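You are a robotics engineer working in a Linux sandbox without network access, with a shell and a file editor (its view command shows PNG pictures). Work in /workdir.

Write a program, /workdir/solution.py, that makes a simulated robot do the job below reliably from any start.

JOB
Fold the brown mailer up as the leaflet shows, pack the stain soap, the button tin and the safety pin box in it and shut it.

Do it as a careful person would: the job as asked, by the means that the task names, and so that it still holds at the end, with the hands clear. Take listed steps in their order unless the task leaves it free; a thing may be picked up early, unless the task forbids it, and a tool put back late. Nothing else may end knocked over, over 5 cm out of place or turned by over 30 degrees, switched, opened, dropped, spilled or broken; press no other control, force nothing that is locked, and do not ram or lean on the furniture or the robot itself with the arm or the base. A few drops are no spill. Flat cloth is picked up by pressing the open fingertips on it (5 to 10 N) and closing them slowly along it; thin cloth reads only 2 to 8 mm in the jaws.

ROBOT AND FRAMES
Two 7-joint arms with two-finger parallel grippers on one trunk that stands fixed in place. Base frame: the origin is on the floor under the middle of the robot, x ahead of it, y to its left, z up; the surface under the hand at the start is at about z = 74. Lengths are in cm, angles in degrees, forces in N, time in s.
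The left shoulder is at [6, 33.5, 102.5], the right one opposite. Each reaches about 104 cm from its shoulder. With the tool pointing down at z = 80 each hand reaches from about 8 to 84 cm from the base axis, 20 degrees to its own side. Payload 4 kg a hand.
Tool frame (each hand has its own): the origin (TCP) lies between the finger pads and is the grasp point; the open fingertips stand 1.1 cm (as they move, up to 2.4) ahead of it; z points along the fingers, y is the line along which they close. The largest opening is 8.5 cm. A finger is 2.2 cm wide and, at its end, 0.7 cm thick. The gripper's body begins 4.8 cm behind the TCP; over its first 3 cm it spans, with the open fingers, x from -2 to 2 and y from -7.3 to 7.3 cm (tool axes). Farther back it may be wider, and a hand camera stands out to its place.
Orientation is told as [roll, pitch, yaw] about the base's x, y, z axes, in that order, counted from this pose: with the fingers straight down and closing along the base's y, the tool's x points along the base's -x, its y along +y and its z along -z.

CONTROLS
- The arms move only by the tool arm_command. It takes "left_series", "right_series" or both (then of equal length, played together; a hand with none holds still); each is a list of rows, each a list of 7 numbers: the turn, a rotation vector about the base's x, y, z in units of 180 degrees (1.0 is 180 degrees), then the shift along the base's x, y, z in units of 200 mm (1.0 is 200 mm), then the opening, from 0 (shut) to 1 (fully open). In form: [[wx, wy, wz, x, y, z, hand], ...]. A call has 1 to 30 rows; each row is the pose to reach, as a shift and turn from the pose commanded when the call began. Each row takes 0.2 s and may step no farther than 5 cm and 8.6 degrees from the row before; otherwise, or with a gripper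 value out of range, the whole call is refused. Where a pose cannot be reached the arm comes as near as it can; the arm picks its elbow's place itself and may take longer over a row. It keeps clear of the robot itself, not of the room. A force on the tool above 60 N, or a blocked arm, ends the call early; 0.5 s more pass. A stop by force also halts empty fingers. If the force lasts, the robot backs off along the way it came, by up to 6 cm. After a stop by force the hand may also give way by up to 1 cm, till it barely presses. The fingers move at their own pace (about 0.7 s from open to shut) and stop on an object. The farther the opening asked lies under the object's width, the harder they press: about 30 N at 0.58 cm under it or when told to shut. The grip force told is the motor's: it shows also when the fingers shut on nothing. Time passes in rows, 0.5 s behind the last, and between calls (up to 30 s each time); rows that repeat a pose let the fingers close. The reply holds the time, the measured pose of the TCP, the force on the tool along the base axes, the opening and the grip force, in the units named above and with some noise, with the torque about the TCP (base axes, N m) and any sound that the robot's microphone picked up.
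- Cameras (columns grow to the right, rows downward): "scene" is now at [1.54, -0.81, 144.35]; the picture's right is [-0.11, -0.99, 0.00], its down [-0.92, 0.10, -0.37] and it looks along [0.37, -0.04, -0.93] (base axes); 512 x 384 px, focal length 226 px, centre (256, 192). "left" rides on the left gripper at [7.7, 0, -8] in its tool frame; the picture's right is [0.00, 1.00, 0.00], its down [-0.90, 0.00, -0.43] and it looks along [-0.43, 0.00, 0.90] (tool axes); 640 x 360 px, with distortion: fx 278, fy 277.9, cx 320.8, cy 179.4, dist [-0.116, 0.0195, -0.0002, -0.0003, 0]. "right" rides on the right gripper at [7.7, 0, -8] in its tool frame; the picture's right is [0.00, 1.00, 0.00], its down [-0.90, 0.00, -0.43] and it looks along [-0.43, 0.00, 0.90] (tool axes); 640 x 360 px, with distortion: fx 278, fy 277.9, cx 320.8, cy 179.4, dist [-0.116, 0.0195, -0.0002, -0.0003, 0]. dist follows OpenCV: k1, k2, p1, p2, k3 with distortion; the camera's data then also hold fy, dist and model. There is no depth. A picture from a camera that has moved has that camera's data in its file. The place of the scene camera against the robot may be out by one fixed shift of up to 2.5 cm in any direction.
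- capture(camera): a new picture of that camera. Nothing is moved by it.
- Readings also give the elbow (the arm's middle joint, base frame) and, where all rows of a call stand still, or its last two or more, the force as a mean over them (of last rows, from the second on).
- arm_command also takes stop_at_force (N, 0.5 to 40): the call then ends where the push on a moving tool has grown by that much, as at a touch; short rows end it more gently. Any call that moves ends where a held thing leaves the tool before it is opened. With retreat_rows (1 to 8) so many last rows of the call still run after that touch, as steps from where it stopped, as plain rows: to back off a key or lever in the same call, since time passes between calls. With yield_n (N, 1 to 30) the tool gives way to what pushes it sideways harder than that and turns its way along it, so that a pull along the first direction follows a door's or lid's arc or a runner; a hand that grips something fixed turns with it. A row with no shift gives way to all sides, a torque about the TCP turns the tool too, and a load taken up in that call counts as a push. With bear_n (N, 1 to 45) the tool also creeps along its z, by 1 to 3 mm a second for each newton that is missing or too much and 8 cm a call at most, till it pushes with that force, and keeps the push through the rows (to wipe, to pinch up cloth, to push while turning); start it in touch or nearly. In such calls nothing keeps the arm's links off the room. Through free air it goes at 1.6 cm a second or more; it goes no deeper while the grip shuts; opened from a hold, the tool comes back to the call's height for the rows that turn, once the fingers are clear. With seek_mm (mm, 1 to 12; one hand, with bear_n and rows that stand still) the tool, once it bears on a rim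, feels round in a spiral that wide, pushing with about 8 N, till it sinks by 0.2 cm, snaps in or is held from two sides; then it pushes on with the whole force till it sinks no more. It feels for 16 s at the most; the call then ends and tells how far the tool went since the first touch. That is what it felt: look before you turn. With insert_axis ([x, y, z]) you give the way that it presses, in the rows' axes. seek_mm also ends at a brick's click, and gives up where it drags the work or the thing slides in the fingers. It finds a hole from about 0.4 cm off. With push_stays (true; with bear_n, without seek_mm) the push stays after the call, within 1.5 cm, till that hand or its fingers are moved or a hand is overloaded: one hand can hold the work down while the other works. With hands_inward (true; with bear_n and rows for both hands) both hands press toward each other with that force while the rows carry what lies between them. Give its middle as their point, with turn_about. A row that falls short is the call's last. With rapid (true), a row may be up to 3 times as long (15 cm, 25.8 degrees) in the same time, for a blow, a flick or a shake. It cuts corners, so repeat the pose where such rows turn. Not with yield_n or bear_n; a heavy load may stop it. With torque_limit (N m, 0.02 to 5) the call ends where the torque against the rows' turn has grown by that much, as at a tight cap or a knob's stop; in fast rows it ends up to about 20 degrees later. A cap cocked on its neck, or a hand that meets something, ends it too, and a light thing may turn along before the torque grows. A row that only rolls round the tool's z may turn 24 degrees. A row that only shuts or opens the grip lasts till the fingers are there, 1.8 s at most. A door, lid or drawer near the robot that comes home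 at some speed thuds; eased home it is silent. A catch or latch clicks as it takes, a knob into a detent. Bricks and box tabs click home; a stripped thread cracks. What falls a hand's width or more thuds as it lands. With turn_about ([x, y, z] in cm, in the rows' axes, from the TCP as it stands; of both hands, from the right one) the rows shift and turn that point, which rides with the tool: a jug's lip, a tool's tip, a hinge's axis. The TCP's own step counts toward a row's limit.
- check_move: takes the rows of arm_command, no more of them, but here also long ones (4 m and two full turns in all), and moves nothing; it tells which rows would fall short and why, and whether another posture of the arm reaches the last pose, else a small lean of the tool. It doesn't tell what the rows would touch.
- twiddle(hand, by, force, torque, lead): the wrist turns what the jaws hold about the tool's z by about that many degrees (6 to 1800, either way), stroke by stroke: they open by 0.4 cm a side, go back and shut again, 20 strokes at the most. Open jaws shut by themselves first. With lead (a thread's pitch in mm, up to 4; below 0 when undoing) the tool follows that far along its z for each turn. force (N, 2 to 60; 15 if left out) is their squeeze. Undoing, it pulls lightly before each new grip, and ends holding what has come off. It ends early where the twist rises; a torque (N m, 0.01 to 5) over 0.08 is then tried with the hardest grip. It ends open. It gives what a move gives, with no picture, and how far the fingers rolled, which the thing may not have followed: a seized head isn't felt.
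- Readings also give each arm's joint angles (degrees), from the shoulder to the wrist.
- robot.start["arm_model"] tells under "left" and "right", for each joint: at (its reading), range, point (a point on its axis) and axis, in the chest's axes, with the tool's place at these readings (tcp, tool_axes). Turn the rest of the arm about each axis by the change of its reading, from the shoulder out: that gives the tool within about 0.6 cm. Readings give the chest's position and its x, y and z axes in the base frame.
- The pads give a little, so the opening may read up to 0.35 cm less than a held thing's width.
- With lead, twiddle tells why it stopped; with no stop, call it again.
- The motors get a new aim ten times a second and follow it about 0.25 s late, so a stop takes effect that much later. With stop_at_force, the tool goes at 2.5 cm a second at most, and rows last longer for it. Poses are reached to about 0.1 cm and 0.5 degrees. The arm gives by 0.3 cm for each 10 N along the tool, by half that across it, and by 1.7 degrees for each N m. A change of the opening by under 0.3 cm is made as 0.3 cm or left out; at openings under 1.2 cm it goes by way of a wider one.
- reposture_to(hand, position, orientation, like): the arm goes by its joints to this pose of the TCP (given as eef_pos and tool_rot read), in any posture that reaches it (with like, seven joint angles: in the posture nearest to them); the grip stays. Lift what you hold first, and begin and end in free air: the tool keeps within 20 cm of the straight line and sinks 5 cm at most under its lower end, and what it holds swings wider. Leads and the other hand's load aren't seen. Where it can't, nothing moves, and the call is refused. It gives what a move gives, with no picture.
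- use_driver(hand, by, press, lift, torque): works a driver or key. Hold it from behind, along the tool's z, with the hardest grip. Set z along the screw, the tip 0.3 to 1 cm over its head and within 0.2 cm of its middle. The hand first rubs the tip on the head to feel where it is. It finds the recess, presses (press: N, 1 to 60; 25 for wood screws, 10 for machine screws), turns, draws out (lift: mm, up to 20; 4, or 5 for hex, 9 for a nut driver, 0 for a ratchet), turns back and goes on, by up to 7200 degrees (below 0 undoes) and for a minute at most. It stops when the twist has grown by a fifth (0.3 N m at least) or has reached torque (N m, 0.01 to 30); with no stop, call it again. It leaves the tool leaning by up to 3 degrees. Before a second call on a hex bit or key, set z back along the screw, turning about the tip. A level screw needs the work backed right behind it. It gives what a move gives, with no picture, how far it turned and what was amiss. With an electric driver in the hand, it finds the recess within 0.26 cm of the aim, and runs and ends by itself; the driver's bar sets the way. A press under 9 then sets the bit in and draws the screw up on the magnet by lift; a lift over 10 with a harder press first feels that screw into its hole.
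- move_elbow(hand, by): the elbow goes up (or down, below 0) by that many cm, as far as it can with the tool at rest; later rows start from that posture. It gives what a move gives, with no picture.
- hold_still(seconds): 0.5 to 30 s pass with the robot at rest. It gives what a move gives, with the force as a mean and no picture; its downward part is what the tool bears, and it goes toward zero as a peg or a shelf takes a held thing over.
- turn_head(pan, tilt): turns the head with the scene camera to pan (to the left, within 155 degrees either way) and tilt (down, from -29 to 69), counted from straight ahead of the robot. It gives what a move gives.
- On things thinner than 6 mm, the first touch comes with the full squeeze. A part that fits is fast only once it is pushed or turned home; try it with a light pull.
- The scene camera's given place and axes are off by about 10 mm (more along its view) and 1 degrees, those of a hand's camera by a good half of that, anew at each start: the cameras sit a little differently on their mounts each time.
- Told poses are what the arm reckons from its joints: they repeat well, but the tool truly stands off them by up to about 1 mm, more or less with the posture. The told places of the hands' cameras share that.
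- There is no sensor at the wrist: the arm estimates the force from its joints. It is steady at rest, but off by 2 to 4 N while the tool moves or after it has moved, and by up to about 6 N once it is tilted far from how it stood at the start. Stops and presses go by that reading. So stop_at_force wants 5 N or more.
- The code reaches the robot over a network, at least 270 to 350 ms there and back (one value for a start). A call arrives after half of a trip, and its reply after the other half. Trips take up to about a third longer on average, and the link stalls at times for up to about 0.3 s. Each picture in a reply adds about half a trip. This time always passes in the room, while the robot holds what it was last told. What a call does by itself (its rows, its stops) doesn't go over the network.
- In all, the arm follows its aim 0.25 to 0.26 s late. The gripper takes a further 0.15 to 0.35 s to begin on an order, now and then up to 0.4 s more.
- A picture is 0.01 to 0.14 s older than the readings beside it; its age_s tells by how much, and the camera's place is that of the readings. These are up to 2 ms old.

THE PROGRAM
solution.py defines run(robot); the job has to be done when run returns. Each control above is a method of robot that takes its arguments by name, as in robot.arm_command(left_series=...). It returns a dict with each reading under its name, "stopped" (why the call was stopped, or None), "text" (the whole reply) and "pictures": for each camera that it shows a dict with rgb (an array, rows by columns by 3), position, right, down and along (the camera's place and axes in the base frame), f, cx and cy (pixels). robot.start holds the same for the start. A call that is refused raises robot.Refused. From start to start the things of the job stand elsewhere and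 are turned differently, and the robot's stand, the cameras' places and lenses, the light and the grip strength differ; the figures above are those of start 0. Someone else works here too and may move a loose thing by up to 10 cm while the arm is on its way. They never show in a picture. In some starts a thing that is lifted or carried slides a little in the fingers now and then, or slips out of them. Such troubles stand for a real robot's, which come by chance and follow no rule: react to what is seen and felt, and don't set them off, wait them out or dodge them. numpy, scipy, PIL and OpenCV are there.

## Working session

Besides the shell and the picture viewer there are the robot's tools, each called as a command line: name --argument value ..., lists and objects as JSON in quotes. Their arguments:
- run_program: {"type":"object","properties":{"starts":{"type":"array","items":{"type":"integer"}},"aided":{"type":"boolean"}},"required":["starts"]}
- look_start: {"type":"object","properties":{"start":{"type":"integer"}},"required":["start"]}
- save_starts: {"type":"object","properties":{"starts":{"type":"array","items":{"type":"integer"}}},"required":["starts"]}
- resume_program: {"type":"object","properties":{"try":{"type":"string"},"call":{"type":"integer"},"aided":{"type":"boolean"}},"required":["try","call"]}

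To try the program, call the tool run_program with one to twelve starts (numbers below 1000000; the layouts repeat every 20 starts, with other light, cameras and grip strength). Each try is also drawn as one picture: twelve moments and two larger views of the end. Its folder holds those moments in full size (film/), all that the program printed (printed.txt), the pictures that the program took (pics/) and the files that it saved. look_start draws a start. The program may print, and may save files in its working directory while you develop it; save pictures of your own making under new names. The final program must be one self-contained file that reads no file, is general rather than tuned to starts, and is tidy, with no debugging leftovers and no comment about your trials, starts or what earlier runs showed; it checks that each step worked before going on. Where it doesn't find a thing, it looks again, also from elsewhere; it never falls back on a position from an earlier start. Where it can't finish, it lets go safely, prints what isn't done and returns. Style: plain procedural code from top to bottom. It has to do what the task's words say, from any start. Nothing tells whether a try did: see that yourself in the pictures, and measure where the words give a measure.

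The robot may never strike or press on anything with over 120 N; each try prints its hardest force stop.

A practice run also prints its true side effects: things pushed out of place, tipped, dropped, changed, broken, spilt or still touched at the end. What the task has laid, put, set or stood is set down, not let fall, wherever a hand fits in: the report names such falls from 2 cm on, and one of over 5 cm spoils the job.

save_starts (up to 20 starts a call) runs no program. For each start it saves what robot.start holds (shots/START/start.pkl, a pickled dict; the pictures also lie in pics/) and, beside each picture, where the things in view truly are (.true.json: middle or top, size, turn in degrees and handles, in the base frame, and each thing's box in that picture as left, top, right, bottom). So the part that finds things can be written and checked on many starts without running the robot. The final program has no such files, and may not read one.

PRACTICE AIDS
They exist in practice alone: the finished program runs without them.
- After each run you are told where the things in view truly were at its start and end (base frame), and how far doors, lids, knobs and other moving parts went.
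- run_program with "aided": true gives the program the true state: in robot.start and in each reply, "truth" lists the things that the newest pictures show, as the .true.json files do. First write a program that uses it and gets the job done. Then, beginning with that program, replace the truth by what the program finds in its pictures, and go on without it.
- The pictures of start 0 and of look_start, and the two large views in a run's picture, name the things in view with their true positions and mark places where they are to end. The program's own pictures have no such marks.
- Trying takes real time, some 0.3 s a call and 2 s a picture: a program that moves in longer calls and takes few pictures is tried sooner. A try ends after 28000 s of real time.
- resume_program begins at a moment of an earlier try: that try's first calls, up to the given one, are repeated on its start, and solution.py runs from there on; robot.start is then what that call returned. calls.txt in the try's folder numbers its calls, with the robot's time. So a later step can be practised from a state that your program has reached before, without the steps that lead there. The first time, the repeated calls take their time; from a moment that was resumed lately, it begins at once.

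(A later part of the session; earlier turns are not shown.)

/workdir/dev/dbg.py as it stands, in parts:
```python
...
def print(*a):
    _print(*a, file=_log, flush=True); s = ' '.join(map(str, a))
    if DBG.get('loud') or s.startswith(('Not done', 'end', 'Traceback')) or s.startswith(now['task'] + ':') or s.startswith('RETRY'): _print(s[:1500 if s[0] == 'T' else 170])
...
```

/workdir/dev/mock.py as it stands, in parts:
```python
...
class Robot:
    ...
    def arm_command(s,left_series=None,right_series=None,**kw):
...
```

resume_program --try "090_start90" --call 71

```text
start 90: the program ran to its end; ended at 197 s after 3 calls; force stops 0; side effects: kit box is still touched; kit box flap is still touched; picture: runs/091_start90/film.png
truly, at the start (base frame, cm): brown mailer middle [43.7, 26.6, 74.1], turned -122.0 degrees; stain soap middle [48.4, -17.4, 75.7], turned 22.0 degrees; brown mailer inside top [44.0, 26.4, 74.3], turned -122.0 degrees; button tin middle [51.1, -25.9, 75.7], turned 18.0 degrees; safety pin box middle [45.8, -9.3, 75.7], turned 13.0 degrees; goods board middle [48.4, -17.4, 74.4], turned 18.0 degrees; brown mailer back wall middle [51.2, 22.0, 74.1], turned to -0.0 degrees (shut 90.0, open 0.0); brown mailer left outer wall middle [50.2, 37.3, 74.1], turned to -0.0 degrees (shut 90.0, open 0.0); brown mailer left back ear middle [57.1, 31.8, 74.1], turned to 0.0 degrees (shut 90.0, open 0.0); brown mailer front wall middle [36.2, 31.2, 74.1], turned to 0.0 degrees (shut 90.0, open 0.0); brown mailer left wall top middle [52.1, 40.2, 74.1], turned to 0.0 degrees (shut 90.0, open 0.0); brown mailer left front ear middle [42.3, 41.0, 74.1], turned to -0.0 degrees (shut 90.0, open 0.0); brown mailer right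 outer wall middle [37.1, 16.0, 74.1], turned to -0.0 degrees (shut 90.0, open 0.0); brown mailer right back ear middle [45.0, 12.3, 74.1], turned to 0.0 degrees (shut 90.0, open 0.0); brown mailer lid middle [58.5, 17.4, 74.1], turned to -0.0 degrees (shut 90.0, open 0.0); brown mailer left lid wing middle [64.1, 26.4, 74.1], turned to 0.0 degrees (shut 90.0, open 0.0)
truly, at the end (base frame, cm): brown mailer middle [35.6, 20.0, 74.4], turned -90.0 degrees; stain soap middle [48.4, -17.4, 75.7], turned 22.0 degrees; brown mailer inside top [36.0, 20.0, 74.5], turned -90.0 degrees; button tin middle [51.1, -25.9, 75.7], turned 18.0 degrees; safety pin box middle [45.8, -9.3, 75.7], turned 13.0 degrees; brown mailer tuck flap middle [50.7, 20.1, 92.1], turned to 8.2 degrees (shut 90.0, open 0.0); brown mailer front wall middle [26.8, 19.9, 74.2], turned to 2.4 degrees (shut 90.0, open 0.0); brown mailer back wall middle [43.3, 20.0, 77.0], turned to 48.2 degrees (shut 90.0, open 0.0); brown mailer lid middle [47.6, 20.0, 84.5], turned to 14.6 degrees (shut 90.0, open 0.0); brown mailer right outer wall middle [35.7, 7.5, 74.4], turned to 0.7 degrees (shut 90.0, open 0.0); brown mailer right front ear middle [27.0, 8.4, 74.2], turned to 0.1 degrees (shut 90.0, open 0.0); brown mailer left lid wing middle [47.5, 30.6, 84.5], turned to 0.0 degrees (shut 90.0, open 0.0); brown mailer right back ear middle [43.3, 8.5, 76.9], turned to 0.1 degrees (shut 90.0, open 0.0); brown mailer left outer wall middle [35.5, 32.5, 74.4], turned to 0.4 degrees (shut 90.0, open 0.0); brown mailer right wall top middle [35.7, 4.0, 74.5], turned to 0.4 degrees (shut 90.0, open 0.0); brown mailer left front ear middle [26.9, 31.4, 74.2], turned to 0.1 degrees (shut 90.0, open 0.0)
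truly, parts that move: brown mailer back wall turns from 90 (shut) to 0 (open) degrees: -0 at the start, -0 to 48.2 on the way, 48.2 at the end; brown mailer left outer wall turns from 90 (shut) to 0 (open) degrees: -0 at the start, -0.1 to 0.4 on the way, 0.4 at the end; brown mailer left back ear turns from 90 (shut) to 0 (open) degrees: 0 at the start, 0 to 0.1 on the way, 0.1 at the end; brown mailer front wall turns from 90 (shut) to 0 (open) degrees: 0 at the start, 0 to 2.5 on the way, 2.4 at the end; brown mailer left wall top turns from 90 (shut) to 0 (open) degrees: 0 at the start, 0 to 0.7 on the way, 0.6 at the end; brown mailer left front ear turns from 90 (shut) to 0 (open) degrees: -0 at the start, -0 to 0.1 on the way, 0.1 at the end; brown mailer right outer wall turns from 90 (shut) to 0 (open) degrees: -0 at the start, -0.1 to 0.7 on the way, 0.7 at the end; brown mailer right back ear turns from 90 (shut) to 0 (open) degrees: 0 at the start, 0 to 0.1 on the way, 0.1 at the end
None
left_eef_pos [51.1, 21.53, 93.64]
left_tool_rot [16.0, -0.2, 90.2]
left_wrist_force [-7.0, -1.3, -8.2]
left_moment [-0.03, 0.02, 0.19]
left_gripper_width 0.28
left_gripper_force 17.2
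left_joint angles [-0.8, 40.5, -23.8, 74.2, 10.0, 83.4, 67.4]
left_elbow [33.12, 34.01, 134.68]
right_eef_pos [33.84, 18.3, 76.73]
right_tool_rot [0.2, -27.1, 31.8]
right_wrist_force [0.1, -3.6, 27.8]
right_moment [-0.05, -0.12, 0.13]
right_gripper_width 4.6
right_gripper_force 6.5
right_joint angles [47.0, 53.7, -36.7, 101.7, 88.0, 42.7, 71.1]
right_elbow [29.5, -8.79, 127.69]
left joints allow a turn about the tool's z of [150.0, -300.0]
```

resume_program --try "090_start90" --call 73

```text
start 90: the program ran to its end; ended at 202 s after 3 calls; force stops 1, the hardest at 60 N; side effects: kit box is still touched; picture: runs/092_start90/film.png
truly, at the start (base frame, cm): brown mailer middle [43.7, 26.6, 74.1], turned -122.0 degrees; stain soap middle [48.4, -17.4, 75.7], turned 22.0 degrees; brown mailer inside top [44.0, 26.4, 74.3], turned -122.0 degrees; button tin middle [51.1, -25.9, 75.7], turned 18.0 degrees; safety pin box middle [45.8, -9.3, 75.7], turned 13.0 degrees; goods board middle [48.4, -17.4, 74.4], turned 18.0 degrees; brown mailer back wall middle [51.2, 22.0, 74.1], turned to -0.0 degrees (shut 90.0, open 0.0); brown mailer left outer wall middle [50.2, 37.3, 74.1], turned to -0.0 degrees (shut 90.0, open 0.0); brown mailer left back ear middle [57.1, 31.8, 74.1], turned to 0.0 degrees (shut 90.0, open 0.0); brown mailer front wall middle [36.2, 31.2, 74.1], turned to 0.0 degrees (shut 90.0, open 0.0); brown mailer left wall top middle [52.1, 40.2, 74.1], turned to 0.0 degrees (shut 90.0, open 0.0); brown mailer left front ear middle [42.3, 41.0, 74.1], turned to -0.0 degrees (shut 90.0, open 0.0); brown mailer right outer wall middle [37.1, 16.0, 74.1], turned to -0.0 degrees (shut 90.0, open 0.0); brown mailer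 right back ear middle [45.0, 12.3, 74.1], turned to 0.0 degrees (shut 90.0, open 0.0); brown mailer lid middle [58.5, 17.4, 74.1], turned to -0.0 degrees (shut 90.0, open 0.0); brown mailer left lid wing middle [64.1, 26.4, 74.1], turned to 0.0 degrees (shut 90.0, open 0.0)
truly, at the end (base frame, cm): brown mailer middle [35.4, 20.1, 74.1], turned -89.0 degrees; stain soap middle [48.4, -17.4, 75.7], turned 22.0 degrees; brown mailer inside top [35.8, 20.1, 74.3], turned -89.0 degrees; button tin middle [51.1, -25.9, 75.7], turned 18.0 degrees; safety pin box middle [45.8, -9.3, 75.7], turned 13.0 degrees; brown mailer front wall middle [26.6, 20.0, 74.2], turned to 1.2 degrees (shut 90.0, open 0.0); brown mailer back wall middle [43.8, 20.2, 75.6], turned to 28.2 degrees (shut 90.0, open 0.0); brown mailer right outer wall middle [35.5, 7.6, 74.2], turned to 0.4 degrees (shut 90.0, open 0.0); brown mailer tuck flap middle [55.8, 20.3, 87.3], turned to 1.4 degrees (shut 90.0, open 0.0); brown mailer right front ear middle [26.9, 8.5, 74.2], turned to 0.1 degrees (shut 90.0, open 0.0); brown mailer right back ear middle [43.8, 8.7, 75.6], turned to 0.1 degrees (shut 90.0, open 0.0); brown mailer left outer wall middle [35.3, 32.6, 74.2], turned to 0.1 degrees (shut 90.0, open 0.0); brown mailer right wall top middle [35.6, 4.1, 74.2], turned to 0.4 degrees (shut 90.0, open 0.0); brown mailer left front ear middle [26.6, 31.5, 74.2], turned to 0.1 degrees (shut 90.0, open 0.0); brown mailer left back ear middle [43.6, 31.7, 75.6], turned to 0.1 degrees (shut 90.0, open 0.0); brown mailer lid middle [50.3, 20.2, 81.2], turned to 19.4 degrees (shut 90.0, open 0.0)
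truly, parts that move: brown mailer back wall turns from 90 (shut) to 0 (open) degrees: -0 at the start, -0 to 48.2 on the way, 28.2 at the end; brown mailer left outer wall turns from 90 (shut) to 0 (open) degrees: -0 at the start, -0 to 0.4 on the way, 0.1 at the end; brown mailer left back ear turns from 90 (shut) to 0 (open) degrees: 0 at the start, 0 to 0.1 on the way, 0.1 at the end; brown mailer front wall turns from 90 (shut) to 0 (open) degrees: 0 at the start, 0 to 2.5 on the way, 1.2 at the end; brown mailer left wall top turns from 90 (shut) to 0 (open) degrees: 0 at the start, 0 to 0 on the way, 0 at the end; brown mailer left front ear turns from 90 (shut) to 0 (open) degrees: -0 at the start, -0 to 0.1 on the way, 0.1 at the end; brown mailer right outer wall turns from 90 (shut) to 0 (open) degrees: -0 at the start, -0 to 0.7 on the way, 0.4 at the end; brown mailer right back ear turns from 90 (shut) to 0 (open) degrees: 0 at the start, 0 to 0.1 on the way, 0.1 at the end
None
left_eef_pos [52.71, 21.54, 99.1]
left_tool_rot [16.1, -0.2, 90.4]
left_wrist_force [-1.2, -0.9, 0.8]
left_moment [0.03, -0.24, -0.11]
left_gripper_width 4.68
left_gripper_force 0.0
left_joint angles [0.0, 40.1, -23.9, 64.2, 9.5, 93.7, 68.2]
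left_elbow [32.92, 33.61, 134.78]
right_eef_pos [33.84, 18.35, 76.72]
right_tool_rot [0.2, -27.1, 31.8]
right_wrist_force [0.0, -0.9, 4.2]
right_moment [-0.18, 0.03, 0.4]
right_gripper_width 4.24
right_gripper_force 0.3
right_joint angles [47.1, 53.7, -36.6, 101.7, 88.0, 42.6, 71.0]
right_elbow [29.4, -8.79, 127.69]
left joints allow a turn about the tool's z of [140.0, -290.0]
```

```bash
cd /workdir; cat > solution.py <<'EOF'
def run(robot):
    def show(t, s):
        print(t, s['stopped'], 'L', s['left_eef_pos'], s['left_wrist_force'], s['left_gripper_width'], 'R', s['right_eef_pos'], s['right_wrist_force'], s['right_moment'], s['right_gripper_width'], s['right_gripper_force'])
    show('start', robot.start)
    robot.capture(camera='right')
    for w in (0, 0, .1, .2, .35, .35):
        show(w, robot.arm_command(left_series=[[0, 0, 0, 0, 0, 0, w]]))
    robot.capture(camera='right')
EOF
```

```text
(no output)
```

resume_program --try "090_start90" --call 71

```text
start 90: the program ran to its end; ended at 205 s after 8 calls; force stops 0; side effects: kit box is still touched; kit box flap is still touched; picture: runs/093_start90/film.png
truly, at the start (base frame, cm): brown mailer middle [43.7, 26.6, 74.1], turned -122.0 degrees; stain soap middle [48.4, -17.4, 75.7], turned 22.0 degrees; brown mailer inside top [44.0, 26.4, 74.3], turned -122.0 degrees; button tin middle [51.1, -25.9, 75.7], turned 18.0 degrees; safety pin box middle [45.8, -9.3, 75.7], turned 13.0 degrees; goods board middle [48.4, -17.4, 74.4], turned 18.0 degrees; brown mailer back wall middle [51.2, 22.0, 74.1], turned to -0.0 degrees (shut 90.0, open 0.0); brown mailer left outer wall middle [50.2, 37.3, 74.1], turned to -0.0 degrees (shut 90.0, open 0.0); brown mailer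 left back ear middle [57.1, 31.8, 74.1], turned to 0.0 degrees (shut 90.0, open 0.0); brown mailer front wall middle [36.2, 31.2, 74.1], turned to 0.0 degrees (shut 90.0, open 0.0); brown mailer left wall top middle [52.1, 40.2, 74.1], turned to 0.0 degrees (shut 90.0, open 0.0); brown mailer left front ear middle [42.3, 41.0, 74.1], turned to -0.0 degrees (shut 90.0, open 0.0); brown mailer right outer wall middle [37.1, 16.0, 74.1], turned to -0.0 degrees (shut 90.0, open 0.0); brown mailer right back ear middle [45.0, 12.3, 74.1], turned to 0.0 degrees (shut 90.0, open 0.0); brown mailer lid middle [58.5, 17.4, 74.1], turned to -0.0 degrees (shut 90.0, open 0.0); brown mailer left lid wing middle [64.1, 26.4, 74.1], turned to 0.0 degrees (shut 90.0, open 0.0)
truly, at the end (base frame, cm): brown mailer middle [35.6, 20.0, 74.1], turned -90.0 degrees; stain soap middle [48.4, -17.4, 75.7], turned 22.0 degrees; brown mailer inside top [36.0, 20.0, 74.3], turned -90.0 degrees; button tin middle [51.1, -25.9, 75.7], turned 18.0 degrees; safety pin box middle [45.8, -9.3, 75.7], turned 13.0 degrees; brown mailer tuck flap middle [51.4, 20.1, 91.0], turned to 1.5 degrees (shut 90.0, open 0.0); brown mailer front wall middle [26.9, 19.9, 74.2], turned to 1.3 degrees (shut 90.0, open 0.0); brown mailer back wall middle [43.6, 20.0, 76.3], turned to 42.1 degrees (shut 90.0, open 0.0); brown mailer lid middle [48.2, 20.1, 83.4], turned to 24.2 degrees (shut 90.0, open 0.0); brown mailer right outer wall middle [35.7, 7.5, 74.2], turned to 0.7 degrees (shut 90.0, open 0.0); brown mailer right front ear middle [27.0, 8.4, 74.2], turned to 0.1 degrees (shut 90.0, open 0.0); brown mailer left lid wing middle [48.1, 30.6, 83.4], turned to 0.0 degrees (shut 90.0, open 0.0); brown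 mailer right back ear middle [43.6, 8.5, 76.2], turned to 0.1 degrees (shut 90.0, open 0.0); brown mailer left outer wall middle [35.5, 32.5, 74.2], turned to 0.3 degrees (shut 90.0, open 0.0); brown mailer right wall top middle [35.7, 4.0, 74.2], turned to 0.4 degrees (shut 90.0, open 0.0); brown mailer left front ear middle [26.9, 31.4, 74.2], turned to 0.1 degrees (shut 90.0, open 0.0)
truly, parts that move: brown mailer back wall turns from 90 (shut) to 0 (open) degrees: -0 at the start, -0 to 48.2 on the way, 42.1 at the end; brown mailer left outer wall turns from 90 (shut) to 0 (open) degrees: -0 at the start, -0 to 0.4 on the way, 0.3 at the end; brown mailer left back ear turns from 90 (shut) to 0 (open) degrees: 0 at the start, 0 to 0 on the way, 0 at the end; brown mailer front wall turns from 90 (shut) to 0 (open) degrees: 0 at the start, 0 to 2.5 on the way, 1.3 at the end; brown mailer left wall top turns from 90 (shut) to 0 (open) degrees: 0 at the start, 0 to 0 on the way, 0 at the end; brown mailer left front ear turns from 90 (shut) to 0 (open) degrees: -0 at the start, -0 to 0.1 on the way, 0.1 at the end; brown mailer right outer wall turns from 90 (shut) to 0 (open) degrees: -0 at the start, -0 to 0.7 on the way, 0.7 at the end; brown mailer right back ear turns from 90 (shut) to 0 (open) degrees: 0 at the start, 0 to 0.1 on the way, 0.1 at the end
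start None L [51.1, 21.53, 93.64] [-7.0, -1.3, -8.2] 0.28 R [33.84, 18.3, 76.73] [0.1, -3.6, 27.8] [-0.05, -0.12, 0.13] 4.6 6.5
0 None L [51.11, 21.55, 93.6] [-6.3, -0.2, -7.9] 0.28 R [33.85, 18.31, 76.72] [0.4, -3.3, 27.5] [-0.04, -0.11, 0.17] 4.56 6.8
0 None L [51.11, 21.55, 93.6] [-6.3, -0.1, -7.9] 0.28 R [33.86, 18.31, 76.72] [0.4, -3.2, 27.5] [-0.03, -0.1, 0.16] 4.56 6.8
0.1 None L [51.06, 21.65, 93.53] [-0.3, -1.5, 1.9] 0.8 R [33.81, 18.38, 76.59] [0.8, -0.3, 24.7] [-0.05, -0.01, 0.22] 4.48 4.9
0.2 None L [51.05, 21.64, 93.57] [-0.4, -1.3, 1.9] 1.72 R [33.81, 18.38, 76.59] [0.8, -0.1, 24.2] [-0.04, -0.04, 0.21] 4.48 5.2
0.35 None L [51.02, 21.6, 93.56] [-0.5, -1.3, 2.0] 3.0 R [33.81, 18.38, 76.59] [0.8, -0.2, 24.3] [-0.05, -0.04, 0.19] 4.48 4.7
0.35 None L [51.02, 21.6, 93.55] [-0.4, -1.4, 2.1] 3.0 R [33.81, 18.39, 76.59] [0.7, -0.1, 24.3] [-0.06, -0.05, 0.21] 4.48 5.5
```

```bash
cd /workdir; cat > solution.py <<'EOF'
def run(robot):
    def show(t, s):
        print(t, s['stopped'], 'L', s['left_eef_pos'], s['left_wrist_force'], s['left_gripper_width'], 'R', s['right_eef_pos'], s['right_wrist_force'], s['right_moment'], s['right_gripper_width'], s['right_gripper_force'])
    s = robot.arm_command(left_series=[[0, 0, 0, 0, 0, 0, 3 / 8.5]] * 5)
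    show('direct', s); print(s['text'][:900])
EOF
```

```text
(no output)
```

resume_program --try "090_start90" --call 71

```text
start 90: the program ran to its end; ended at 197 s after 1 calls; force stops 1, the hardest at 60 N; side effects: kit box is still touched; kit box flap is still touched; picture: runs/094_start90/film.png
truly, at the start (base frame, cm): brown mailer middle [43.7, 26.6, 74.1], turned -122.0 degrees; stain soap middle [48.4, -17.4, 75.7], turned 22.0 degrees; brown mailer inside top [44.0, 26.4, 74.3], turned -122.0 degrees; button tin middle [51.1, -25.9, 75.7], turned 18.0 degrees; safety pin box middle [45.8, -9.3, 75.7], turned 13.0 degrees; goods board middle [48.4, -17.4, 74.4], turned 18.0 degrees; brown mailer back wall middle [51.2, 22.0, 74.1], turned to -0.0 degrees (shut 90.0, open 0.0); brown mailer left outer wall middle [50.2, 37.3, 74.1], turned to -0.0 degrees (shut 90.0, open 0.0); brown mailer left back ear middle [57.1, 31.8, 74.1], turned to 0.0 degrees (shut 90.0, open 0.0); brown mailer front wall middle [36.2, 31.2, 74.1], turned to 0.0 degrees (shut 90.0, open 0.0); brown mailer left wall top middle [52.1, 40.2, 74.1], turned to 0.0 degrees (shut 90.0, open 0.0); brown mailer left front ear middle [42.3, 41.0, 74.1], turned to -0.0 degrees (shut 90.0, open 0.0); brown mailer right outer wall middle [37.1, 16.0, 74.1], turned to -0.0 degrees (shut 90.0, open 0.0); brown mailer right back ear middle [45.0, 12.3, 74.1], turned to 0.0 degrees (shut 90.0, open 0.0); brown mailer lid middle [58.5, 17.4, 74.1], turned to -0.0 degrees (shut 90.0, open 0.0); brown mailer left lid wing middle [64.1, 26.4, 74.1], turned to 0.0 degrees (shut 90.0, open 0.0)
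truly, at the end (base frame, cm): brown mailer middle [35.5, 19.9, 74.1], turned -90.0 degrees; stain soap middle [48.4, -17.4, 75.7], turned 22.0 degrees; brown mailer inside top [35.9, 19.9, 74.3], turned -90.0 degrees; button tin middle [51.1, -25.9, 75.7], turned 18.0 degrees; safety pin box middle [45.8, -9.3, 75.7], turned 13.0 degrees; brown mailer tuck flap middle [51.5, 20.0, 90.9], turned to 1.4 degrees (shut 90.0, open 0.0); brown mailer front wall middle [26.8, 19.8, 74.2], turned to 1.2 degrees (shut 90.0, open 0.0); brown mailer back wall middle [43.5, 20.0, 76.3], turned to 42.6 degrees (shut 90.0, open 0.0); brown mailer lid middle [48.1, 20.0, 83.4], turned to 22.6 degrees (shut 90.0, open 0.0); brown mailer right outer wall middle [35.6, 7.4, 74.2], turned to 0.5 degrees (shut 90.0, open 0.0); brown mailer right front ear middle [27.0, 8.3, 74.2], turned to 0.1 degrees (shut 90.0, open 0.0); brown mailer left lid wing middle [48.0, 30.5, 83.4], turned to 0.0 degrees (shut 90.0, open 0.0); brown mailer right back ear middle [43.5, 8.5, 76.2], turned to 0.1 degrees (shut 90.0, open 0.0); brown mailer left outer wall middle [35.4, 32.4, 74.2], turned to 0.3 degrees (shut 90.0, open 0.0); brown mailer left front ear middle [26.8, 31.3, 74.2], turned to 0.1 degrees (shut 90.0, open 0.0); brown mailer right wall top middle [35.7, 3.9, 74.2], turned to 0.4 degrees (shut 90.0, open 0.0)
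truly, parts that move: brown mailer back wall turns from 90 (shut) to 0 (open) degrees: -0 at the start, -0 to 48.2 on the way, 42.6 at the end; brown mailer left outer wall turns from 90 (shut) to 0 (open) degrees: -0 at the start, -0 to 0.4 on the way, 0.3 at the end; brown mailer left back ear turns from 90 (shut) to 0 (open) degrees: 0 at the start, 0 to 0 on the way, 0 at the end; brown mailer front wall turns from 90 (shut) to 0 (open) degrees: 0 at the start, 0 to 2.5 on the way, 1.2 at the end; brown mailer left wall top turns from 90 (shut) to 0 (open) degrees: 0 at the start, 0 to 0 on the way, 0 at the end; brown mailer left front ear turns from 90 (shut) to 0 (open) degrees: -0 at the start, -0 to 0.1 on the way, 0.1 at the end; brown mailer right outer wall turns from 90 (shut) to 0 (open) degrees: -0 at the start, -0 to 0.7 on the way, 0.5 at the end; brown mailer right back ear turns from 90 (shut) to 0 (open) degrees: 0 at the start, 0 to 0.1 on the way, 0.1 at the end
direct stopped in row 1 (right hand): the force on the tool passed its limit at 60 N (the readings are from after the stop); the commanded pose is now the measured one L [51.23, 21.57, 93.45] [1.4, -0.4, 1.2] 3.0 R [33.71, 18.36, 76.74] [-1.2, -0.9, 3.6] [0.24, -0.15, 0.14] 4.16 0.1
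time_s: 196.5
left_eef_pos: [51.23, 21.57, 93.45]
left_tool_rot: [16.0, -0.2, 90.4]
left_wrist_force: [1.4, -0.4, 1.2]
left_mean force: [-4.76, -0.28, -7.11]
left_moment: [0.1, 0.1, 0.02]
left_gripper_width: 3.0
left_gripper_force: 0.9
left_joint angles: [-0.8, 40.7, -23.8, 74.1, 10.0, 83.3, 67.3]
left_elbow: [33.2, 34.0, 134.5]
right_eef_pos: [33.71, 18.36, 76.74]
right_tool_rot: [0.4, -27.1, 31.8]
right_wrist_force: [-1.2, -0.9, 3.6]
right_mean force: [-0.52, -2.3, 26.06]
right_moment: [0.24, -0.15, 0.14]
right_gripper_width: 4.16
right_gripper_force: 0.1
right_joint angles: [47.1, 53.6, -36.6, 101.9, 88.2, 42.4, 70.8]
right_elbow: [29.4, -8.79, 127.71]
left joints allow a turn about the tool's z of: [150.0, -290.0]
chest position: [-0.01, -0.01, 102.47]
chest axes: [[1.0, 0.0, 0.0001], [0.0, 1.0, 0.0], [-0.0001, 0.0, 1.0]]
head pan, tilt: [-1.2, 59.3]
stops so far: 1, the hardest at 6
```

```bash
cd /workdir; cat > solution.py <<'EOF'
def run(robot):
    def show(t, s):
        print(t, s['stopped'], 'L', s['left_eef_pos'], s['left_wrist_force'], s['left_gripper_width'], 'R', s['right_eef_pos'], s['right_wrist_force'], s['right_moment'], s['right_gripper_width'], s['right_gripper_force'])
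    s = robot.arm_command(left_series=[[0, 0, 0, 0, 0, 0, w / 8.5] for w in (.85, .85, .85, 1.7, 3, 3, 3)])
    show('steps', s)
EOF
cat src/d_pack.py
```

```text
# ---------------------------------------------------------------- the goods

GOODS = {'stain soap': (6.2, 3.8, 1.7), 'button tin': (4.8, 4.8, 1.7), 'safety pin box': (5.6, 3.4, 1.6)}
COMPASS = np.array([(cos(angle), sin(angle)) for angle in range(0, 360, 15)])


def is_round(name):
    return GOODS[name][0] == GOODS[name][1]


def good_corners(name, place, inset=0):
    """The upper rim of a thing at a place, which is the x, y and z of its foot and its yaw."""
    length, width, height = GOODS[name]
    rim = COMPASS if is_round(name) else np.array([(1, 1), (1, -1), (-1, -1), (-1, 1)])
    points = np.array([(a * (length / 2 - inset), b * (width / 2 - inset), height) for a, b in rim])
    return points @ turn([0, 0, 1], place[3]).T + place[:3]


def faces(name):
    """What a patch in a picture may show, as the insets and depths of its rims: top, top and sides, or label."""
    if is_round(name):
        return [(0, 0)], [(0, 0), (0, .7)]
    return [(0, 0)], [(0, 0), (0, GOODS[name][2])], [(.32, 0)]


def hull_of(mask):
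    return cv2.convexHull(cv2.findNonZero(mask.astype(np.uint8)))[:, 0]


def good_outlines(name, view):
    """The hulls of the patches that may be this thing's top face."""
    red, blue, light = view['tint'][..., 0], view['tint'][..., 2], view['rgb'].min(axis=2)
    colour = {'stain soap': (red < -.08) & (blue < -.25),
              'button tin': (red > .25) & (red + np.minimum(blue, .1) > .3) & (blue > -.3),
              'safety pin box': (red < .05) & (blue > .16)}[name] & (view['rgb'].max(axis=2) > 25)
    count, patches = cv2.connectedComponents(cv2.dilate(colour.astype(np.uint8), np.ones((3, 3))))
    sizes, hulls = np.bincount(patches[colour], minlength=count), []
    for k in [k for k in np.argsort(-sizes)[:4] if sizes[k] > 30]:
        hulls.append(hull_of(colour & (patches == k)))
        if not is_round(name):
            within = cv2.fillConvexPoly(np.zeros(light.shape, np.uint8), hulls[-1], 1) > 0
            brightest = within & (light >= np.percentile(light[within], 95))
            white = abs(view['tint'] - np.median(view['tint'][brightest], axis=0)).max(axis=2) < .12
            labels = cv2.connectedComponents((white & (light > .62 * light[brightest].mean())).astype(np.uint8))[1]
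            if labels[brightest].any():
                hulls.append(hull_of(labels == np.bincount(labels[brightest])[1:].argmax() + 1))
    return hulls


def fit_good(name, sightings, guess, level=.6, trust=.5):
    """The place that best matches these sightings (view, hull, face), and the misfit left, in cm.

    The thing is expected to lie level cm above the table, and trust weighs that against the views.
    """
    def misfit(place):
        gaps = []
        for view, hull, face in sightings:
            rims = [good_corners(name, place, inset) - (0, 0, depth) for inset, depth in face]
            pixels = project(view, model, np.vstack(rims))
            scale = np.linalg.norm(place[:3] - view['eye']) / view['f']
            gaps += list(((pixels @ COMPASS.T).max(axis=0) - (hull @ COMPASS.T).max(axis=0) - 1.1) * scale)
        return np.r_[gaps, trust * (place[2] - TABLE - level), 1e-3 * (place[3] - guess[3])]

    found = least_squares(misfit, guess, loss='soft_l1', f_scale=.15, x_scale=(1, 1, 1, 10), ftol=1e-4)
    return found.x, np.sqrt(np.mean(found.fun ** 2))


def spot_good(name, view):
    """Finds a thing in one view and notes its place. Returns the place and the sighting, or None twice."""
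    eye, axes, focal = camera(view, model)
    best, least = (None, None), .35
    for hull in good_outlines(name, view):
        rays = np.c_[(hull - np.array(VIEW_SIZE) / 2) / focal, np.ones(len(hull))] @ axes.T
        ground = eye[:2] + rays[:, :2] * (TABLE + 2.3 - eye[2]) / np.minimum(rays[:, 2:], -.05)
        middle, size, angle = cv2.minAreaRect(ground.astype(np.float32))
        if 2 < min(size) and 3.5 < max(size) < 9:
            guess = vec(*middle, TABLE + .6, angle + 90 * np.argmax(size))
            for face in faces(name):
                place, misfit = fit_good(name, [(view, hull, face)], guess)
                if misfit < least and -2.5 < place[2] - TABLE < 5:
                    best, least = (place, (view, hull, face)), misfit
                    now['goods'][name] = place
    return best


def spot_among_goods(name):
    view = take_view(RIGHT)
    return {good: spot_good(good, view) for good in GOODS}[name]


def on_mailer(points):
    """Points of the base frame in the mailer's frame."""
    return (points - box_origin()) @ box_axes()


def is_inside(place):
    return bool(np.all(abs(on_mailer(place[:3])[:2]) < (5.6, 8.6)))


def find_good(name):
    """Looks for a thing on the table and in the mailer, from one viewpoint after another."""
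    for x, y, yaw in ((15, -30, 0), (14, 0, 0), (26, -20, 0), (27, -30, -180), (15, -20, -90), (20, -45, -30)):
        go(RIGHT, [[vec(now['edge'] + x, model['y'] + y, TABLE + 27), compose(0, 0, yaw), 1]])
        place, _ = spot_among_goods(name)
        if place is not None:
            return place
    raise Stuck(f'the {name} is not to be seen')


# ---------------------------------------------------------------- packing

# Balls that cover the hand and its wrist: their middles in tool axes, and their radii.
HAND = np.array([(8, 0, -10, 2.5), (5.5, 2.5, -15.5, 3), (5.5, -2.5, -15.5, 3), (-3, 0, -10.5, 3), (0, 0, -31, 5.5),
                 (0, 5, -8, 2.2), (0, -5, -8, 2.2), (0, 4.2, -3, 1.5), (0, -4.2, -3, 1.5)])
SLANT = 18
CARRY_HEIGHT = 4.4
PORCH = -12.5


def path_room(path):
    """The least room on a path of the right hand, in cm: from the mailer, the wall and the joints' limits."""
    angles, card, margins = reading(RIGHT, 'joint angles'), outline_points(model)[0], []
    for pose in plan_rows({RIGHT: path}, 4)[RIGHT]:
        angles = follow(RIGHT, angles, pose)
        balls = pose[0] + HAND[:, :3] @ pose[1].T
        gaps = np.minimum(np.linalg.norm(balls[:, None] - card, axis=2).min(axis=1), now['edge'] + 51 - balls[:, 0])
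        margins += [*(gaps - HAND[:, 3]), *(angles - JOINT_RANGE[0]) / 5, *(JOINT_RANGE[1] - angles) / 5]
    return min(margins)


def goods_room(name, points):
    """How far each of these points is from the other goods, seen from above."""
    rims = [good_corners(good, place)[:, :2].astype(np.float32) for good, place in now['goods'].items() if good != name]
    return np.array([min([9] + [-cv2.pointPolygonTest(rim, (x, y), True) for rim in rims]) for x, y, _ in points])


def grasp_pose(place, yaw, width):
    """The fingertips around a thing and down on what it lies on; the tool slants toward its camera."""
    rotation = turn([0, 0, 1], yaw) @ compose(0, -SLANT, 0)
    return at(*on_mailer(place[:3] + vec(0, 0, PAD_WIDE * sin(SLANT))), rotation, min(1, (width + 1.6) / STROKE))


def way_down(grasp):
    far = drawn_back(grasp, 13)
    return [raised(now[RIGHT], max(0, 22 - fingertip(RIGHT)[2])), raised(far, 10), far]


def best_grasp(name, place):
    """The room, yaw and width of the grasp with most room. A box is taken by its ends only where it must be."""
    grasps = []
    for quarter, yaw in enumerate(np.arange(place[3] % 180 - 360, 60, 30 if is_round(name) else 90)):
        if yaw > -290:
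            width = GOODS[name][1 - quarter % 2]
            pose = grasp_pose(place, yaw, width)
            pads = place[:3] + [pose[1] @ (x, (width / 2 + y) * side, 0)
                                for x in (-1, 1) for y in (.8, 1.7) for side in NAME]
            room = min(path_room(way_down(pose) + [pose]), 2 * goods_room(name, pads).min(), 2.5)
            grasps.append((min(room, .3 if width > GOODS[name][1] else 9) - abs(yaw) / 2000, yaw, width))
    return max(grasps)


def close_in(name, place):
    """Comes down toward a thing until a far and a near view agree on it. Returns the grasp and its width."""
    for _ in range(4):
        (_, yaw, width), sightings = best_grasp(name, place), []
        go(RIGHT, [[*pose[:2], 1] for pose in way_down(grasp_pose(place, yaw, width))])
        for tolerance in (3, 1.2):
            seen, sighting = spot_among_goods(name)
            if seen is None:
                raise Stuck(f'the {name} is out of sight')
            slew = 0 if is_round(name) else (seen[3] - place[3] + 90) % 180 - 90
            moved = np.linalg.norm(seen[:2] - place[:2]) > tolerance or abs(slew) > 8 * tolerance
            place, yaw = seen, yaw + slew
            if moved:
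                break
            sightings.append(sighting)
            if len(sightings) == 2:
                return grasp_pose(fit_good(name, sightings, place)[0], yaw, width), width
            go(RIGHT, [[*drawn_back(grasp_pose(place, yaw, width), 5)[:2], 1]])
    raise Stuck(f'the {name} does not stay in one place')


def carry(width, path, **options):
    go(RIGHT, path, loaded=True, **options)
    if not -.5 < reading(RIGHT, 'gripper_width') - width < .4:
        raise Stuck('the thing is not in the fingers')


def pick(name, place):
    """Feels for what a thing lies on and grips it just above that. Returns the width that is gripped."""
    pose, width = close_in(name, place)
    go(RIGHT, [drawn_back(pose, 3)] * 3)
    go(RIGHT, [drawn_back(pose, -1.2)], speed=.3, stop_at_force=9)
    if (pose[0] - now[RIGHT][0]) @ pose[1][:, 2] > 1:
        raise Stuck('the fingers came down on something')
    go(RIGHT, [drawn_back(now[RIGHT], .45)] * 2)
    grip(RIGHT, 0)
    carry(width, [drawn_back(now[RIGHT], 1)])
    return width


def in_lane(v, z):
    """The slanted tool on its line down into the mailer, which passes under the open lid's flaps."""
    return at(1.8 - z * np.tan(np.radians(SLANT)), v, z, lean(-SLANT, 0, 0))


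def way_to_porch(name, lane):
    """A low path for the held thing to the front of the mailer that passes beside the other goods, not over them."""
    slanted, (u, v, _), held = lean(-SLANT, 0, 0), fingertip(RIGHT), now[RIGHT][1]
    porch = at(PORCH, lane, CARRY_HEIGHT, slanted)
    if abs(v) < 9 and abs(u) < 6:
        return [drawn_back(now[RIGHT], 8), in_lane(v, 9.5), at(PORCH, v, 9.5, slanted), porch]
    lift = at(u, v, CARRY_HEIGHT, held)
    ways = [[lift, at(u + step * cos(angle), v + step * sin(angle), CARRY_HEIGHT, rotation),
             at(PORCH, corner, CARRY_HEIGHT, slanted), porch]
            for step, angle in ((0, 0), (8, 0), (8, 45), (8, 90), (8, 135), (8, 180), (14, 180))
            for rotation in (held, slanted) for corner in (max(v, -16), lane)]

    def score(way):
        track = np.array(through([pose[0] + 1.7 * pose[1][:, 2] for pose in way], 8))
        beside_mailer = np.linalg.norm(np.maximum(abs(on_mailer(track)[:, :2]) - (5.8, 9.5), 0), axis=1)
        room = min(path_room(way), beside_mailer[16:].min() - 4, track[:, 0].min() - now['edge'] - 1.5, 1.5)
        return (3 * room + np.minimum(goods_room(name, track), 5).mean() + np.minimum(beside_mailer, 6).mean()
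                - .01 * np.linalg.norm(np.diff(track, axis=0), axis=1).sum())

    return max(ways, key=score)


def set_down():
    """Lowers what the right hand holds until it lands, lets go of it and draws back."""
    go(RIGHT, [raised(now[RIGHT], .2 - fingertip(RIGHT)[2])], speed=.3, stop_at_force=7)
    grip(RIGHT, min(STROKE, reading(RIGHT, 'gripper_width') + .7))
    go(RIGHT, [drawn_back(now[RIGHT], 12)])


def check_place():
    """Looks from the left whether the mailer has been moved. If not, the finer place from both cameras stays."""
    known = dict(model)
    if not locate([take_view(LEFT)], .62):
        raise Stuck('the mailer is not to be seen')
    if all(abs(model[key] - known[key]) < limit for key, limit in (('x', .7), ('y', .7), ('yaw', 3))):
        model.update(known)


def fetch(name, place, u, v):
    """Brings a thing into the mailer. One that was taken by its ends is first laid down and taken anew."""
    slanted = lean(-SLANT, 0, 0)
    width = pick(name, place)
    carry(width, way_to_porch(name, v), speed=3)
    if width > GOODS[name][1]:
        set_down()
        return fetch(name, find_good(name), u, v)
    check_place()
    carry(width, [at(PORCH, v, 9.5, slanted), in_lane(v, 9.5), at(min(u, .8), v, 3, slanted), at(u, v, 3, slanted)])
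    set_down()


def look_inside(name):
    """Finds the mailer and a thing on its floor. Returns the thing's corners in the mailer's frame."""
    go(RIGHT, [at(-3.5, 0, 16, lean(0, 0, 0), 1)])
    view = take_view(RIGHT)
    locate([take_view(LEFT), view])
    place, sighting = spot_good(name, view)
    if place is None or not is_inside(place):
        raise Stuck(f'the {name} is not in the mailer')
    return on_mailer(good_corners(name, fit_good(name, [sighting], place, CARD, 5)[0]))


def nudge(corners, side):
    """Pushes a thing along the floor to one end of the mailer, with the shut fingers."""
    u, reach = corners[:, 0].mean(), corners[:, 1] * side

    def beside(gap, z):
        return at(u + .3 - z * np.tan(np.radians(SLANT)), (reach.min() - 1.25 - gap) * side, z, lean(-SLANT, 0, 0))

    way = 7.3 - reach.max()
    go(RIGHT, [beside(.3, 12)] * 3 + [beside(.3, .9)], speed=3)
    go(RIGHT, [beside(-way, .9)] * 2 + [beside(.5 - way, .9)], speed=.5)
    go(RIGHT, [beside(.5 - way, 12)])


def lies_well(name, corners):
    """Whether a thing lies square in the mailer and behind the way of the tuck."""
    return corners[:, 0].min() > -4.7 and np.ptp(corners[:, 1]) < GOODS[name][1] + 1.5


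def pack(name, u, v, side):
    """Sets a thing down in the mailer and pushes it on toward one end. With side 0 it goes between the others."""
    if not side:
        v += np.clip(np.mean(list(now['gap'].values())), -1, .3)
    ready((230, 5), (0, 15))
    place = find_good(name)
    if not is_inside(place):
        fetch(name, place, u, v)
    corners = look_inside(name)
    if not lies_well(name, corners) and best_grasp(name, now['goods'][name])[0] > 0:
        fetch(name, now['goods'][name], u, v)
        corners = look_inside(name)
    for _ in range(2):
        if side and (corners[:, 1] * side).max() < 6.7:
            nudge(corners, side)
            corners = look_inside(name)
    now['gap'][side] = (corners[:, 1] * side).min() * side
    go(RIGHT, [at(-5, -20, 21, lean(0, 0, 0), 1)])
    return True


# ---------------------------------------------------------------- shutting

def lid_point(name, lid, tuck, u, gap=0):
    return outside(name, {'back': 90.5, 'lid': lid, 'tuck': tuck}, u, 0, gap)[0]


def hold_tray():
    """Presses on the left wall's top with both fingertips, clear of the lid's way."""
    def above(v, z):
        return at(-2.2, v, z, lean(0, 20, 270), .45)

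    go(LEFT, [above(14, 19), above(10.4, 11)] + [above(9.85, 7.8)] * 3)
    go(LEFT, [above(9.85, 5.9)] * 3, speed=.4)


def crease_lid():
    """Pushes the lid most of the way over from behind, after which it rests half shut."""
    rotation = lean(0, -20, -270)

    def pushing(lid, gap=0):
        return upon(*(lid_point('lid', lid, 0, 21.4, gap) + vec(PAD_THICK, 0, 0)), rotation)

    start = model['lid'] - 4
    u = lid_point('lid', start, 0, 22.9, 3)[0]
    go(RIGHT, [at(u, -20, 20, rotation), pushing(start, 2.5)]
       + [pushing(lid) for lid in np.arange(start, 72, 2)] + [pushing(72)] * 2
       + [pushing(lid) for lid in range(70, 30, -8)] + [pushing(34, 3)])


def clasping_lid(lid, tuck, upright=0, height=0):
    """One fingertip on the lid's back and the other on the tuck's face; upright turns the tool to the vertical."""
    back = lid_point('lid', lid, tuck, 18.4)
    span = back - lid_point('tuck', lid, tuck, 26.2)
    tilt = np.degrees(np.arctan2(-span[2], span[0])) * (1 - upright)
    width = np.linalg.norm(span) * (1 - upright) + 6 * upright
    middle = back - vec(cos(tilt), 0, -sin(tilt)) * width / 2
    return at(*(middle + vec(0, 0, height)), lean(tilt, 0, -270), width / STROKE)


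def shut():
    """Brings the lid down with the tuck bent under it, and presses it home behind the front wall."""
    now['creases'] = 'lid',
    ready((270, 10), (-270, -25))
    hold_tray()
    if model['lid'] < 30:
        crease_lid()
    else:
        go(RIGHT, [at(-3, -10, 22, lean(0, 0, -270))])
    go(RIGHT, [clasping_lid(46, 70, 0, 6)] + [clasping_lid(46, 70, 0, 3)] * 2)
    go(RIGHT, [clasping_lid(46, 70), clasping_lid(48, 74)], speed=1)
    keys = (48, 74), (55, 120), (62, 122), (68, 118)
    for leg in zip(keys, keys[1:]):
        go(RIGHT, [clasping_lid(*key) for key in through(leg, 8)] + [clasping_lid(*leg[1])])
        if reading(RIGHT, 'wrist_force')[2] > 12:
            raise Stuck('the lid jams')
    go(RIGHT, [clasping_lid(68 + 5 * share, 118, share) for share in np.linspace(0, 1, 9)])
    go(RIGHT, [clasping_lid(lid, 118, 1) for lid in range(73, 93)])
    wait(8)
    down = fingertip(RIGHT)[2] < 6.8
    lift_off(RIGHT, 14)
    go(LEFT, [drawn_back(now[LEFT], 10)])
    rest(LEFT)
    model.update(lid=89, tuck=90)
    look()
    return down and model['lid'] > 74
```

resume_program --try "090_start90" --call 71

```text
start 90: the program ran to its end; ended at 197 s after 1 calls; force stops 1, the hardest at 60 N; side effects: kit box is still touched; kit box flap is still touched; picture: runs/095_start90/film.png
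truly, at the start (base frame, cm): brown mailer middle [43.7, 26.6, 74.1], turned -122.0 degrees; stain soap middle [48.4, -17.4, 75.7], turned 22.0 degrees; brown mailer inside top [44.0, 26.4, 74.3], turned -122.0 degrees; button tin middle [51.1, -25.9, 75.7], turned 18.0 degrees; safety pin box middle [45.8, -9.3, 75.7], turned 13.0 degrees; goods board middle [48.4, -17.4, 74.4], turned 18.0 degrees; brown mailer back wall middle [51.2, 22.0, 74.1], turned to -0.0 degrees (shut 90.0, open 0.0); brown mailer left outer wall middle [50.2, 37.3, 74.1], turned to -0.0 degrees (shut 90.0, open 0.0); brown mailer left back ear middle [57.1, 31.8, 74.1], turned to 0.0 degrees (shut 90.0, open 0.0); brown mailer front wall middle [36.2, 31.2, 74.1], turned to 0.0 degrees (shut 90.0, open 0.0); brown mailer left wall top middle [52.1, 40.2, 74.1], turned to 0.0 degrees (shut 90.0, open 0.0); brown mailer left front ear middle [42.3, 41.0, 74.1], turned to -0.0 degrees (shut 90.0, open 0.0); brown mailer right outer wall middle [37.1, 16.0, 74.1], turned to -0.0 degrees (shut 90.0, open 0.0); brown mailer right back ear middle [45.0, 12.3, 74.1], turned to 0.0 degrees (shut 90.0, open 0.0); brown mailer lid middle [58.5, 17.4, 74.1], turned to -0.0 degrees (shut 90.0, open 0.0); brown mailer left lid wing middle [64.1, 26.4, 74.1], turned to 0.0 degrees (shut 90.0, open 0.0)
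truly, at the end (base frame, cm): brown mailer middle [35.6, 19.9, 74.1], turned -90.0 degrees; stain soap middle [48.4, -17.4, 75.7], turned 22.0 degrees; brown mailer inside top [36.0, 19.9, 74.3], turned -90.0 degrees; button tin middle [51.1, -25.9, 75.7], turned 18.0 degrees; safety pin box middle [45.8, -9.3, 75.7], turned 13.0 degrees; brown mailer tuck flap middle [50.7, 20.0, 91.4], turned to 1.5 degrees (shut 90.0, open 0.0); brown mailer front wall middle [26.8, 19.8, 74.2], turned to 1.3 degrees (shut 90.0, open 0.0); brown mailer back wall middle [43.5, 19.9, 76.4], turned to 44.6 degrees (shut 90.0, open 0.0); brown mailer lid middle [47.7, 20.0, 83.7], turned to 24.0 degrees (shut 90.0, open 0.0); brown mailer right outer wall middle [35.7, 7.4, 74.2], turned to 0.4 degrees (shut 90.0, open 0.0); brown mailer right front ear middle [27.0, 8.3, 74.2], turned to 0.1 degrees (shut 90.0, open 0.0); brown mailer left lid wing middle [47.6, 30.5, 83.7], turned to 0.0 degrees (shut 90.0, open 0.0); brown mailer right back ear middle [43.4, 8.4, 76.3], turned to 0.1 degrees (shut 90.0, open 0.0); brown mailer left outer wall middle [35.5, 32.4, 74.2], turned to 0.2 degrees (shut 90.0, open 0.0); brown mailer left front ear middle [26.8, 31.3, 74.2], turned to 0.1 degrees (shut 90.0, open 0.0); brown mailer right wall top middle [35.7, 3.9, 74.2], turned to 0.4 degrees (shut 90.0, open 0.0)
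truly, parts that move: brown mailer back wall turns from 90 (shut) to 0 (open) degrees: -0 at the start, -0 to 48.2 on the way, 44.6 at the end; brown mailer left outer wall turns from 90 (shut) to 0 (open) degrees: -0 at the start, -0 to 0.4 on the way, 0.2 at the end; brown mailer left back ear turns from 90 (shut) to 0 (open) degrees: 0 at the start, 0 to 0 on the way, 0 at the end; brown mailer front wall turns from 90 (shut) to 0 (open) degrees: 0 at the start, 0 to 2.5 on the way, 1.3 at the end; brown mailer left wall top turns from 90 (shut) to 0 (open) degrees: 0 at the start, 0 to 0 on the way, 0 at the end; brown mailer left front ear turns from 90 (shut) to 0 (open) degrees: -0 at the start, -0 to 0.1 on the way, 0.1 at the end; brown mailer right outer wall turns from 90 (shut) to 0 (open) degrees: -0 at the start, -0 to 0.7 on the way, 0.4 at the end; brown mailer right back ear turns from 90 (shut) to 0 (open) degrees: 0 at the start, 0 to 0.1 on the way, 0.1 at the end
steps stopped in row 3 (right hand): the force on the tool passed its limit at 60 N (the readings are from after the stop); the commanded pose is now the measured one L [51.2, 21.58, 93.49] [1.5, -0.5, 1.0] 0.8 R [33.73, 18.39, 76.63] [0.7, 2.0, 2.4] [-0.23, 0.07, 0.18] 5.12 0.1
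```

```bash
cd /workdir; cat > solution.py <<'EOF'
import numpy as np
def run(robot):
    def show(t, s):
        print(t, s['stopped'], 'L', s['left_eef_pos'], s['left_wrist_force'], s['left_gripper_width'], 'R', s['right_eef_pos'], s['right_wrist_force'], s['right_moment'], s['right_gripper_width'], s['right_gripper_force'])
    s = robot.start
    for _ in range(4):
        f = np.array(s['left_wrist_force'])
        if np.linalg.norm(f) < 4: break
        d = (.4 * f / np.linalg.norm(f) / 20).tolist()
        s = robot.arm_command(left_series=[[0, 0, 0, *d, 0]] * 2); show('ease', s)
    s = robot.arm_command(left_series=[[0, 0, 0, 0, 0, 0, 3 / 8.5]] * 5)
    show('open', s)
EOF
```

```text
(no output)
```

resume_program --try "090_start90" --call 71

```text
start 90: the program ran to its end; ended at 203 s after 4 calls; force stops 0; side effects: kit box is still touched; kit box flap is still touched; picture: runs/096_start90/film.png
truly, at the start (base frame, cm): brown mailer middle [43.7, 26.6, 74.1], turned -122.0 degrees; stain soap middle [48.4, -17.4, 75.7], turned 22.0 degrees; brown mailer inside top [44.0, 26.4, 74.3], turned -122.0 degrees; button tin middle [51.1, -25.9, 75.7], turned 18.0 degrees; safety pin box middle [45.8, -9.3, 75.7], turned 13.0 degrees; goods board middle [48.4, -17.4, 74.4], turned 18.0 degrees; brown mailer back wall middle [51.2, 22.0, 74.1], turned to -0.0 degrees (shut 90.0, open 0.0); brown mailer left outer wall middle [50.2, 37.3, 74.1], turned to -0.0 degrees (shut 90.0, open 0.0); brown mailer left back ear middle [57.1, 31.8, 74.1], turned to 0.0 degrees (shut 90.0, open 0.0); brown mailer front wall middle [36.2, 31.2, 74.1], turned to 0.0 degrees (shut 90.0, open 0.0); brown mailer left wall top middle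 [52.1, 40.2, 74.1], turned to 0.0 degrees (shut 90.0, open 0.0); brown mailer left front ear middle [42.3, 41.0, 74.1], turned to -0.0 degrees (shut 90.0, open 0.0); brown mailer right outer wall middle [37.1, 16.0, 74.1], turned to -0.0 degrees (shut 90.0, open 0.0); brown mailer right back ear middle [45.0, 12.3, 74.1], turned to 0.0 degrees (shut 90.0, open 0.0); brown mailer lid middle [58.5, 17.4, 74.1], turned to -0.0 degrees (shut 90.0, open 0.0); brown mailer left lid wing middle [64.1, 26.4, 74.1], turned to 0.0 degrees (shut 90.0, open 0.0)
truly, at the end (base frame, cm): brown mailer middle [35.6, 20.0, 74.1], turned -90.0 degrees; stain soap middle [48.4, -17.4, 75.7], turned 22.0 degrees; brown mailer inside top [36.0, 20.0, 74.3], turned -90.0 degrees; button tin middle [51.1, -25.9, 75.7], turned 18.0 degrees; safety pin box middle [45.8, -9.3, 75.7], turned 13.0 degrees; brown mailer tuck flap middle [51.3, 20.1, 91.1], turned to 1.9 degrees (shut 90.0, open 0.0); brown mailer front wall middle [26.9, 19.9, 74.2], turned to 1.3 degrees (shut 90.0, open 0.0); brown mailer back wall middle [43.6, 20.0, 76.3], turned to 42.1 degrees (shut 90.0, open 0.0); brown mailer lid middle [48.1, 20.0, 83.4], turned to 24.8 degrees (shut 90.0, open 0.0); brown mailer right outer wall middle [35.7, 7.5, 74.2], turned to 0.7 degrees (shut 90.0, open 0.0); brown mailer right front ear middle [27.0, 8.4, 74.2], turned to 0.1 degrees (shut 90.0, open 0.0); brown mailer left lid wing middle [48.0, 30.6, 83.5], turned to 0.0 degrees (shut 90.0, open 0.0); brown mailer right back ear middle [43.6, 8.5, 76.2], turned to 0.1 degrees (shut 90.0, open 0.0); brown mailer left outer wall middle [35.5, 32.5, 74.2], turned to 0.4 degrees (shut 90.0, open 0.0); brown mailer right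 wall top middle [35.7, 4.0, 74.2], turned to 0.4 degrees (shut 90.0, open 0.0); brown mailer left front ear middle [26.9, 31.4, 74.2], turned to 0.1 degrees (shut 90.0, open 0.0)
truly, parts that move: brown mailer back wall turns from 90 (shut) to 0 (open) degrees: -0 at the start, -0 to 49.8 on the way, 42.1 at the end; brown mailer left outer wall turns from 90 (shut) to 0 (open) degrees: -0 at the start, -0 to 0.4 on the way, 0.4 at the end; brown mailer left back ear turns from 90 (shut) to 0 (open) degrees: 0 at the start, 0 to 0 on the way, 0 at the end; brown mailer front wall turns from 90 (shut) to 0 (open) degrees: 0 at the start, 0 to 2.5 on the way, 1.3 at the end; brown mailer left wall top turns from 90 (shut) to 0 (open) degrees: 0 at the start, 0 to 0 on the way, 0 at the end; brown mailer left front ear turns from 90 (shut) to 0 (open) degrees: -0 at the start, -0 to 0.1 on the way, 0.1 at the end; brown mailer right outer wall turns from 90 (shut) to 0 (open) degrees: -0 at the start, -0 to 0.7 on the way, 0.7 at the end; brown mailer right back ear turns from 90 (shut) to 0 (open) degrees: 0 at the start, 0 to 0.1 on the way, 0.1 at the end
ease None L [50.97, 21.52, 93.43] [-4.6, 1.1, -7.9] 0.28 R [33.83, 18.33, 76.65] [0.8, -1.4, 25.4] [-0.01, 0.02, 0.05] 4.52 6.0
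ease None L [50.85, 21.51, 93.26] [-2.3, -1.0, -5.2] 0.28 R [33.84, 18.38, 76.6] [1.3, -0.4, 23.7] [-0.03, 0.09, 0.16] 4.48 4.7
ease None L [50.72, 21.53, 93.1] [-0.3, 2.2, 1.7] 0.28 R [33.84, 18.38, 76.6] [1.3, -0.3, 23.7] [-0.03, 0.07, 0.15] 4.48 5.0
open None L [50.65, 21.6, 92.98] [2.0, -0.4, 2.3] 3.0 R [33.84, 18.39, 76.6] [1.3, -0.2, 23.7] [-0.05, 0.05, 0.17] 4.48 5.9
```

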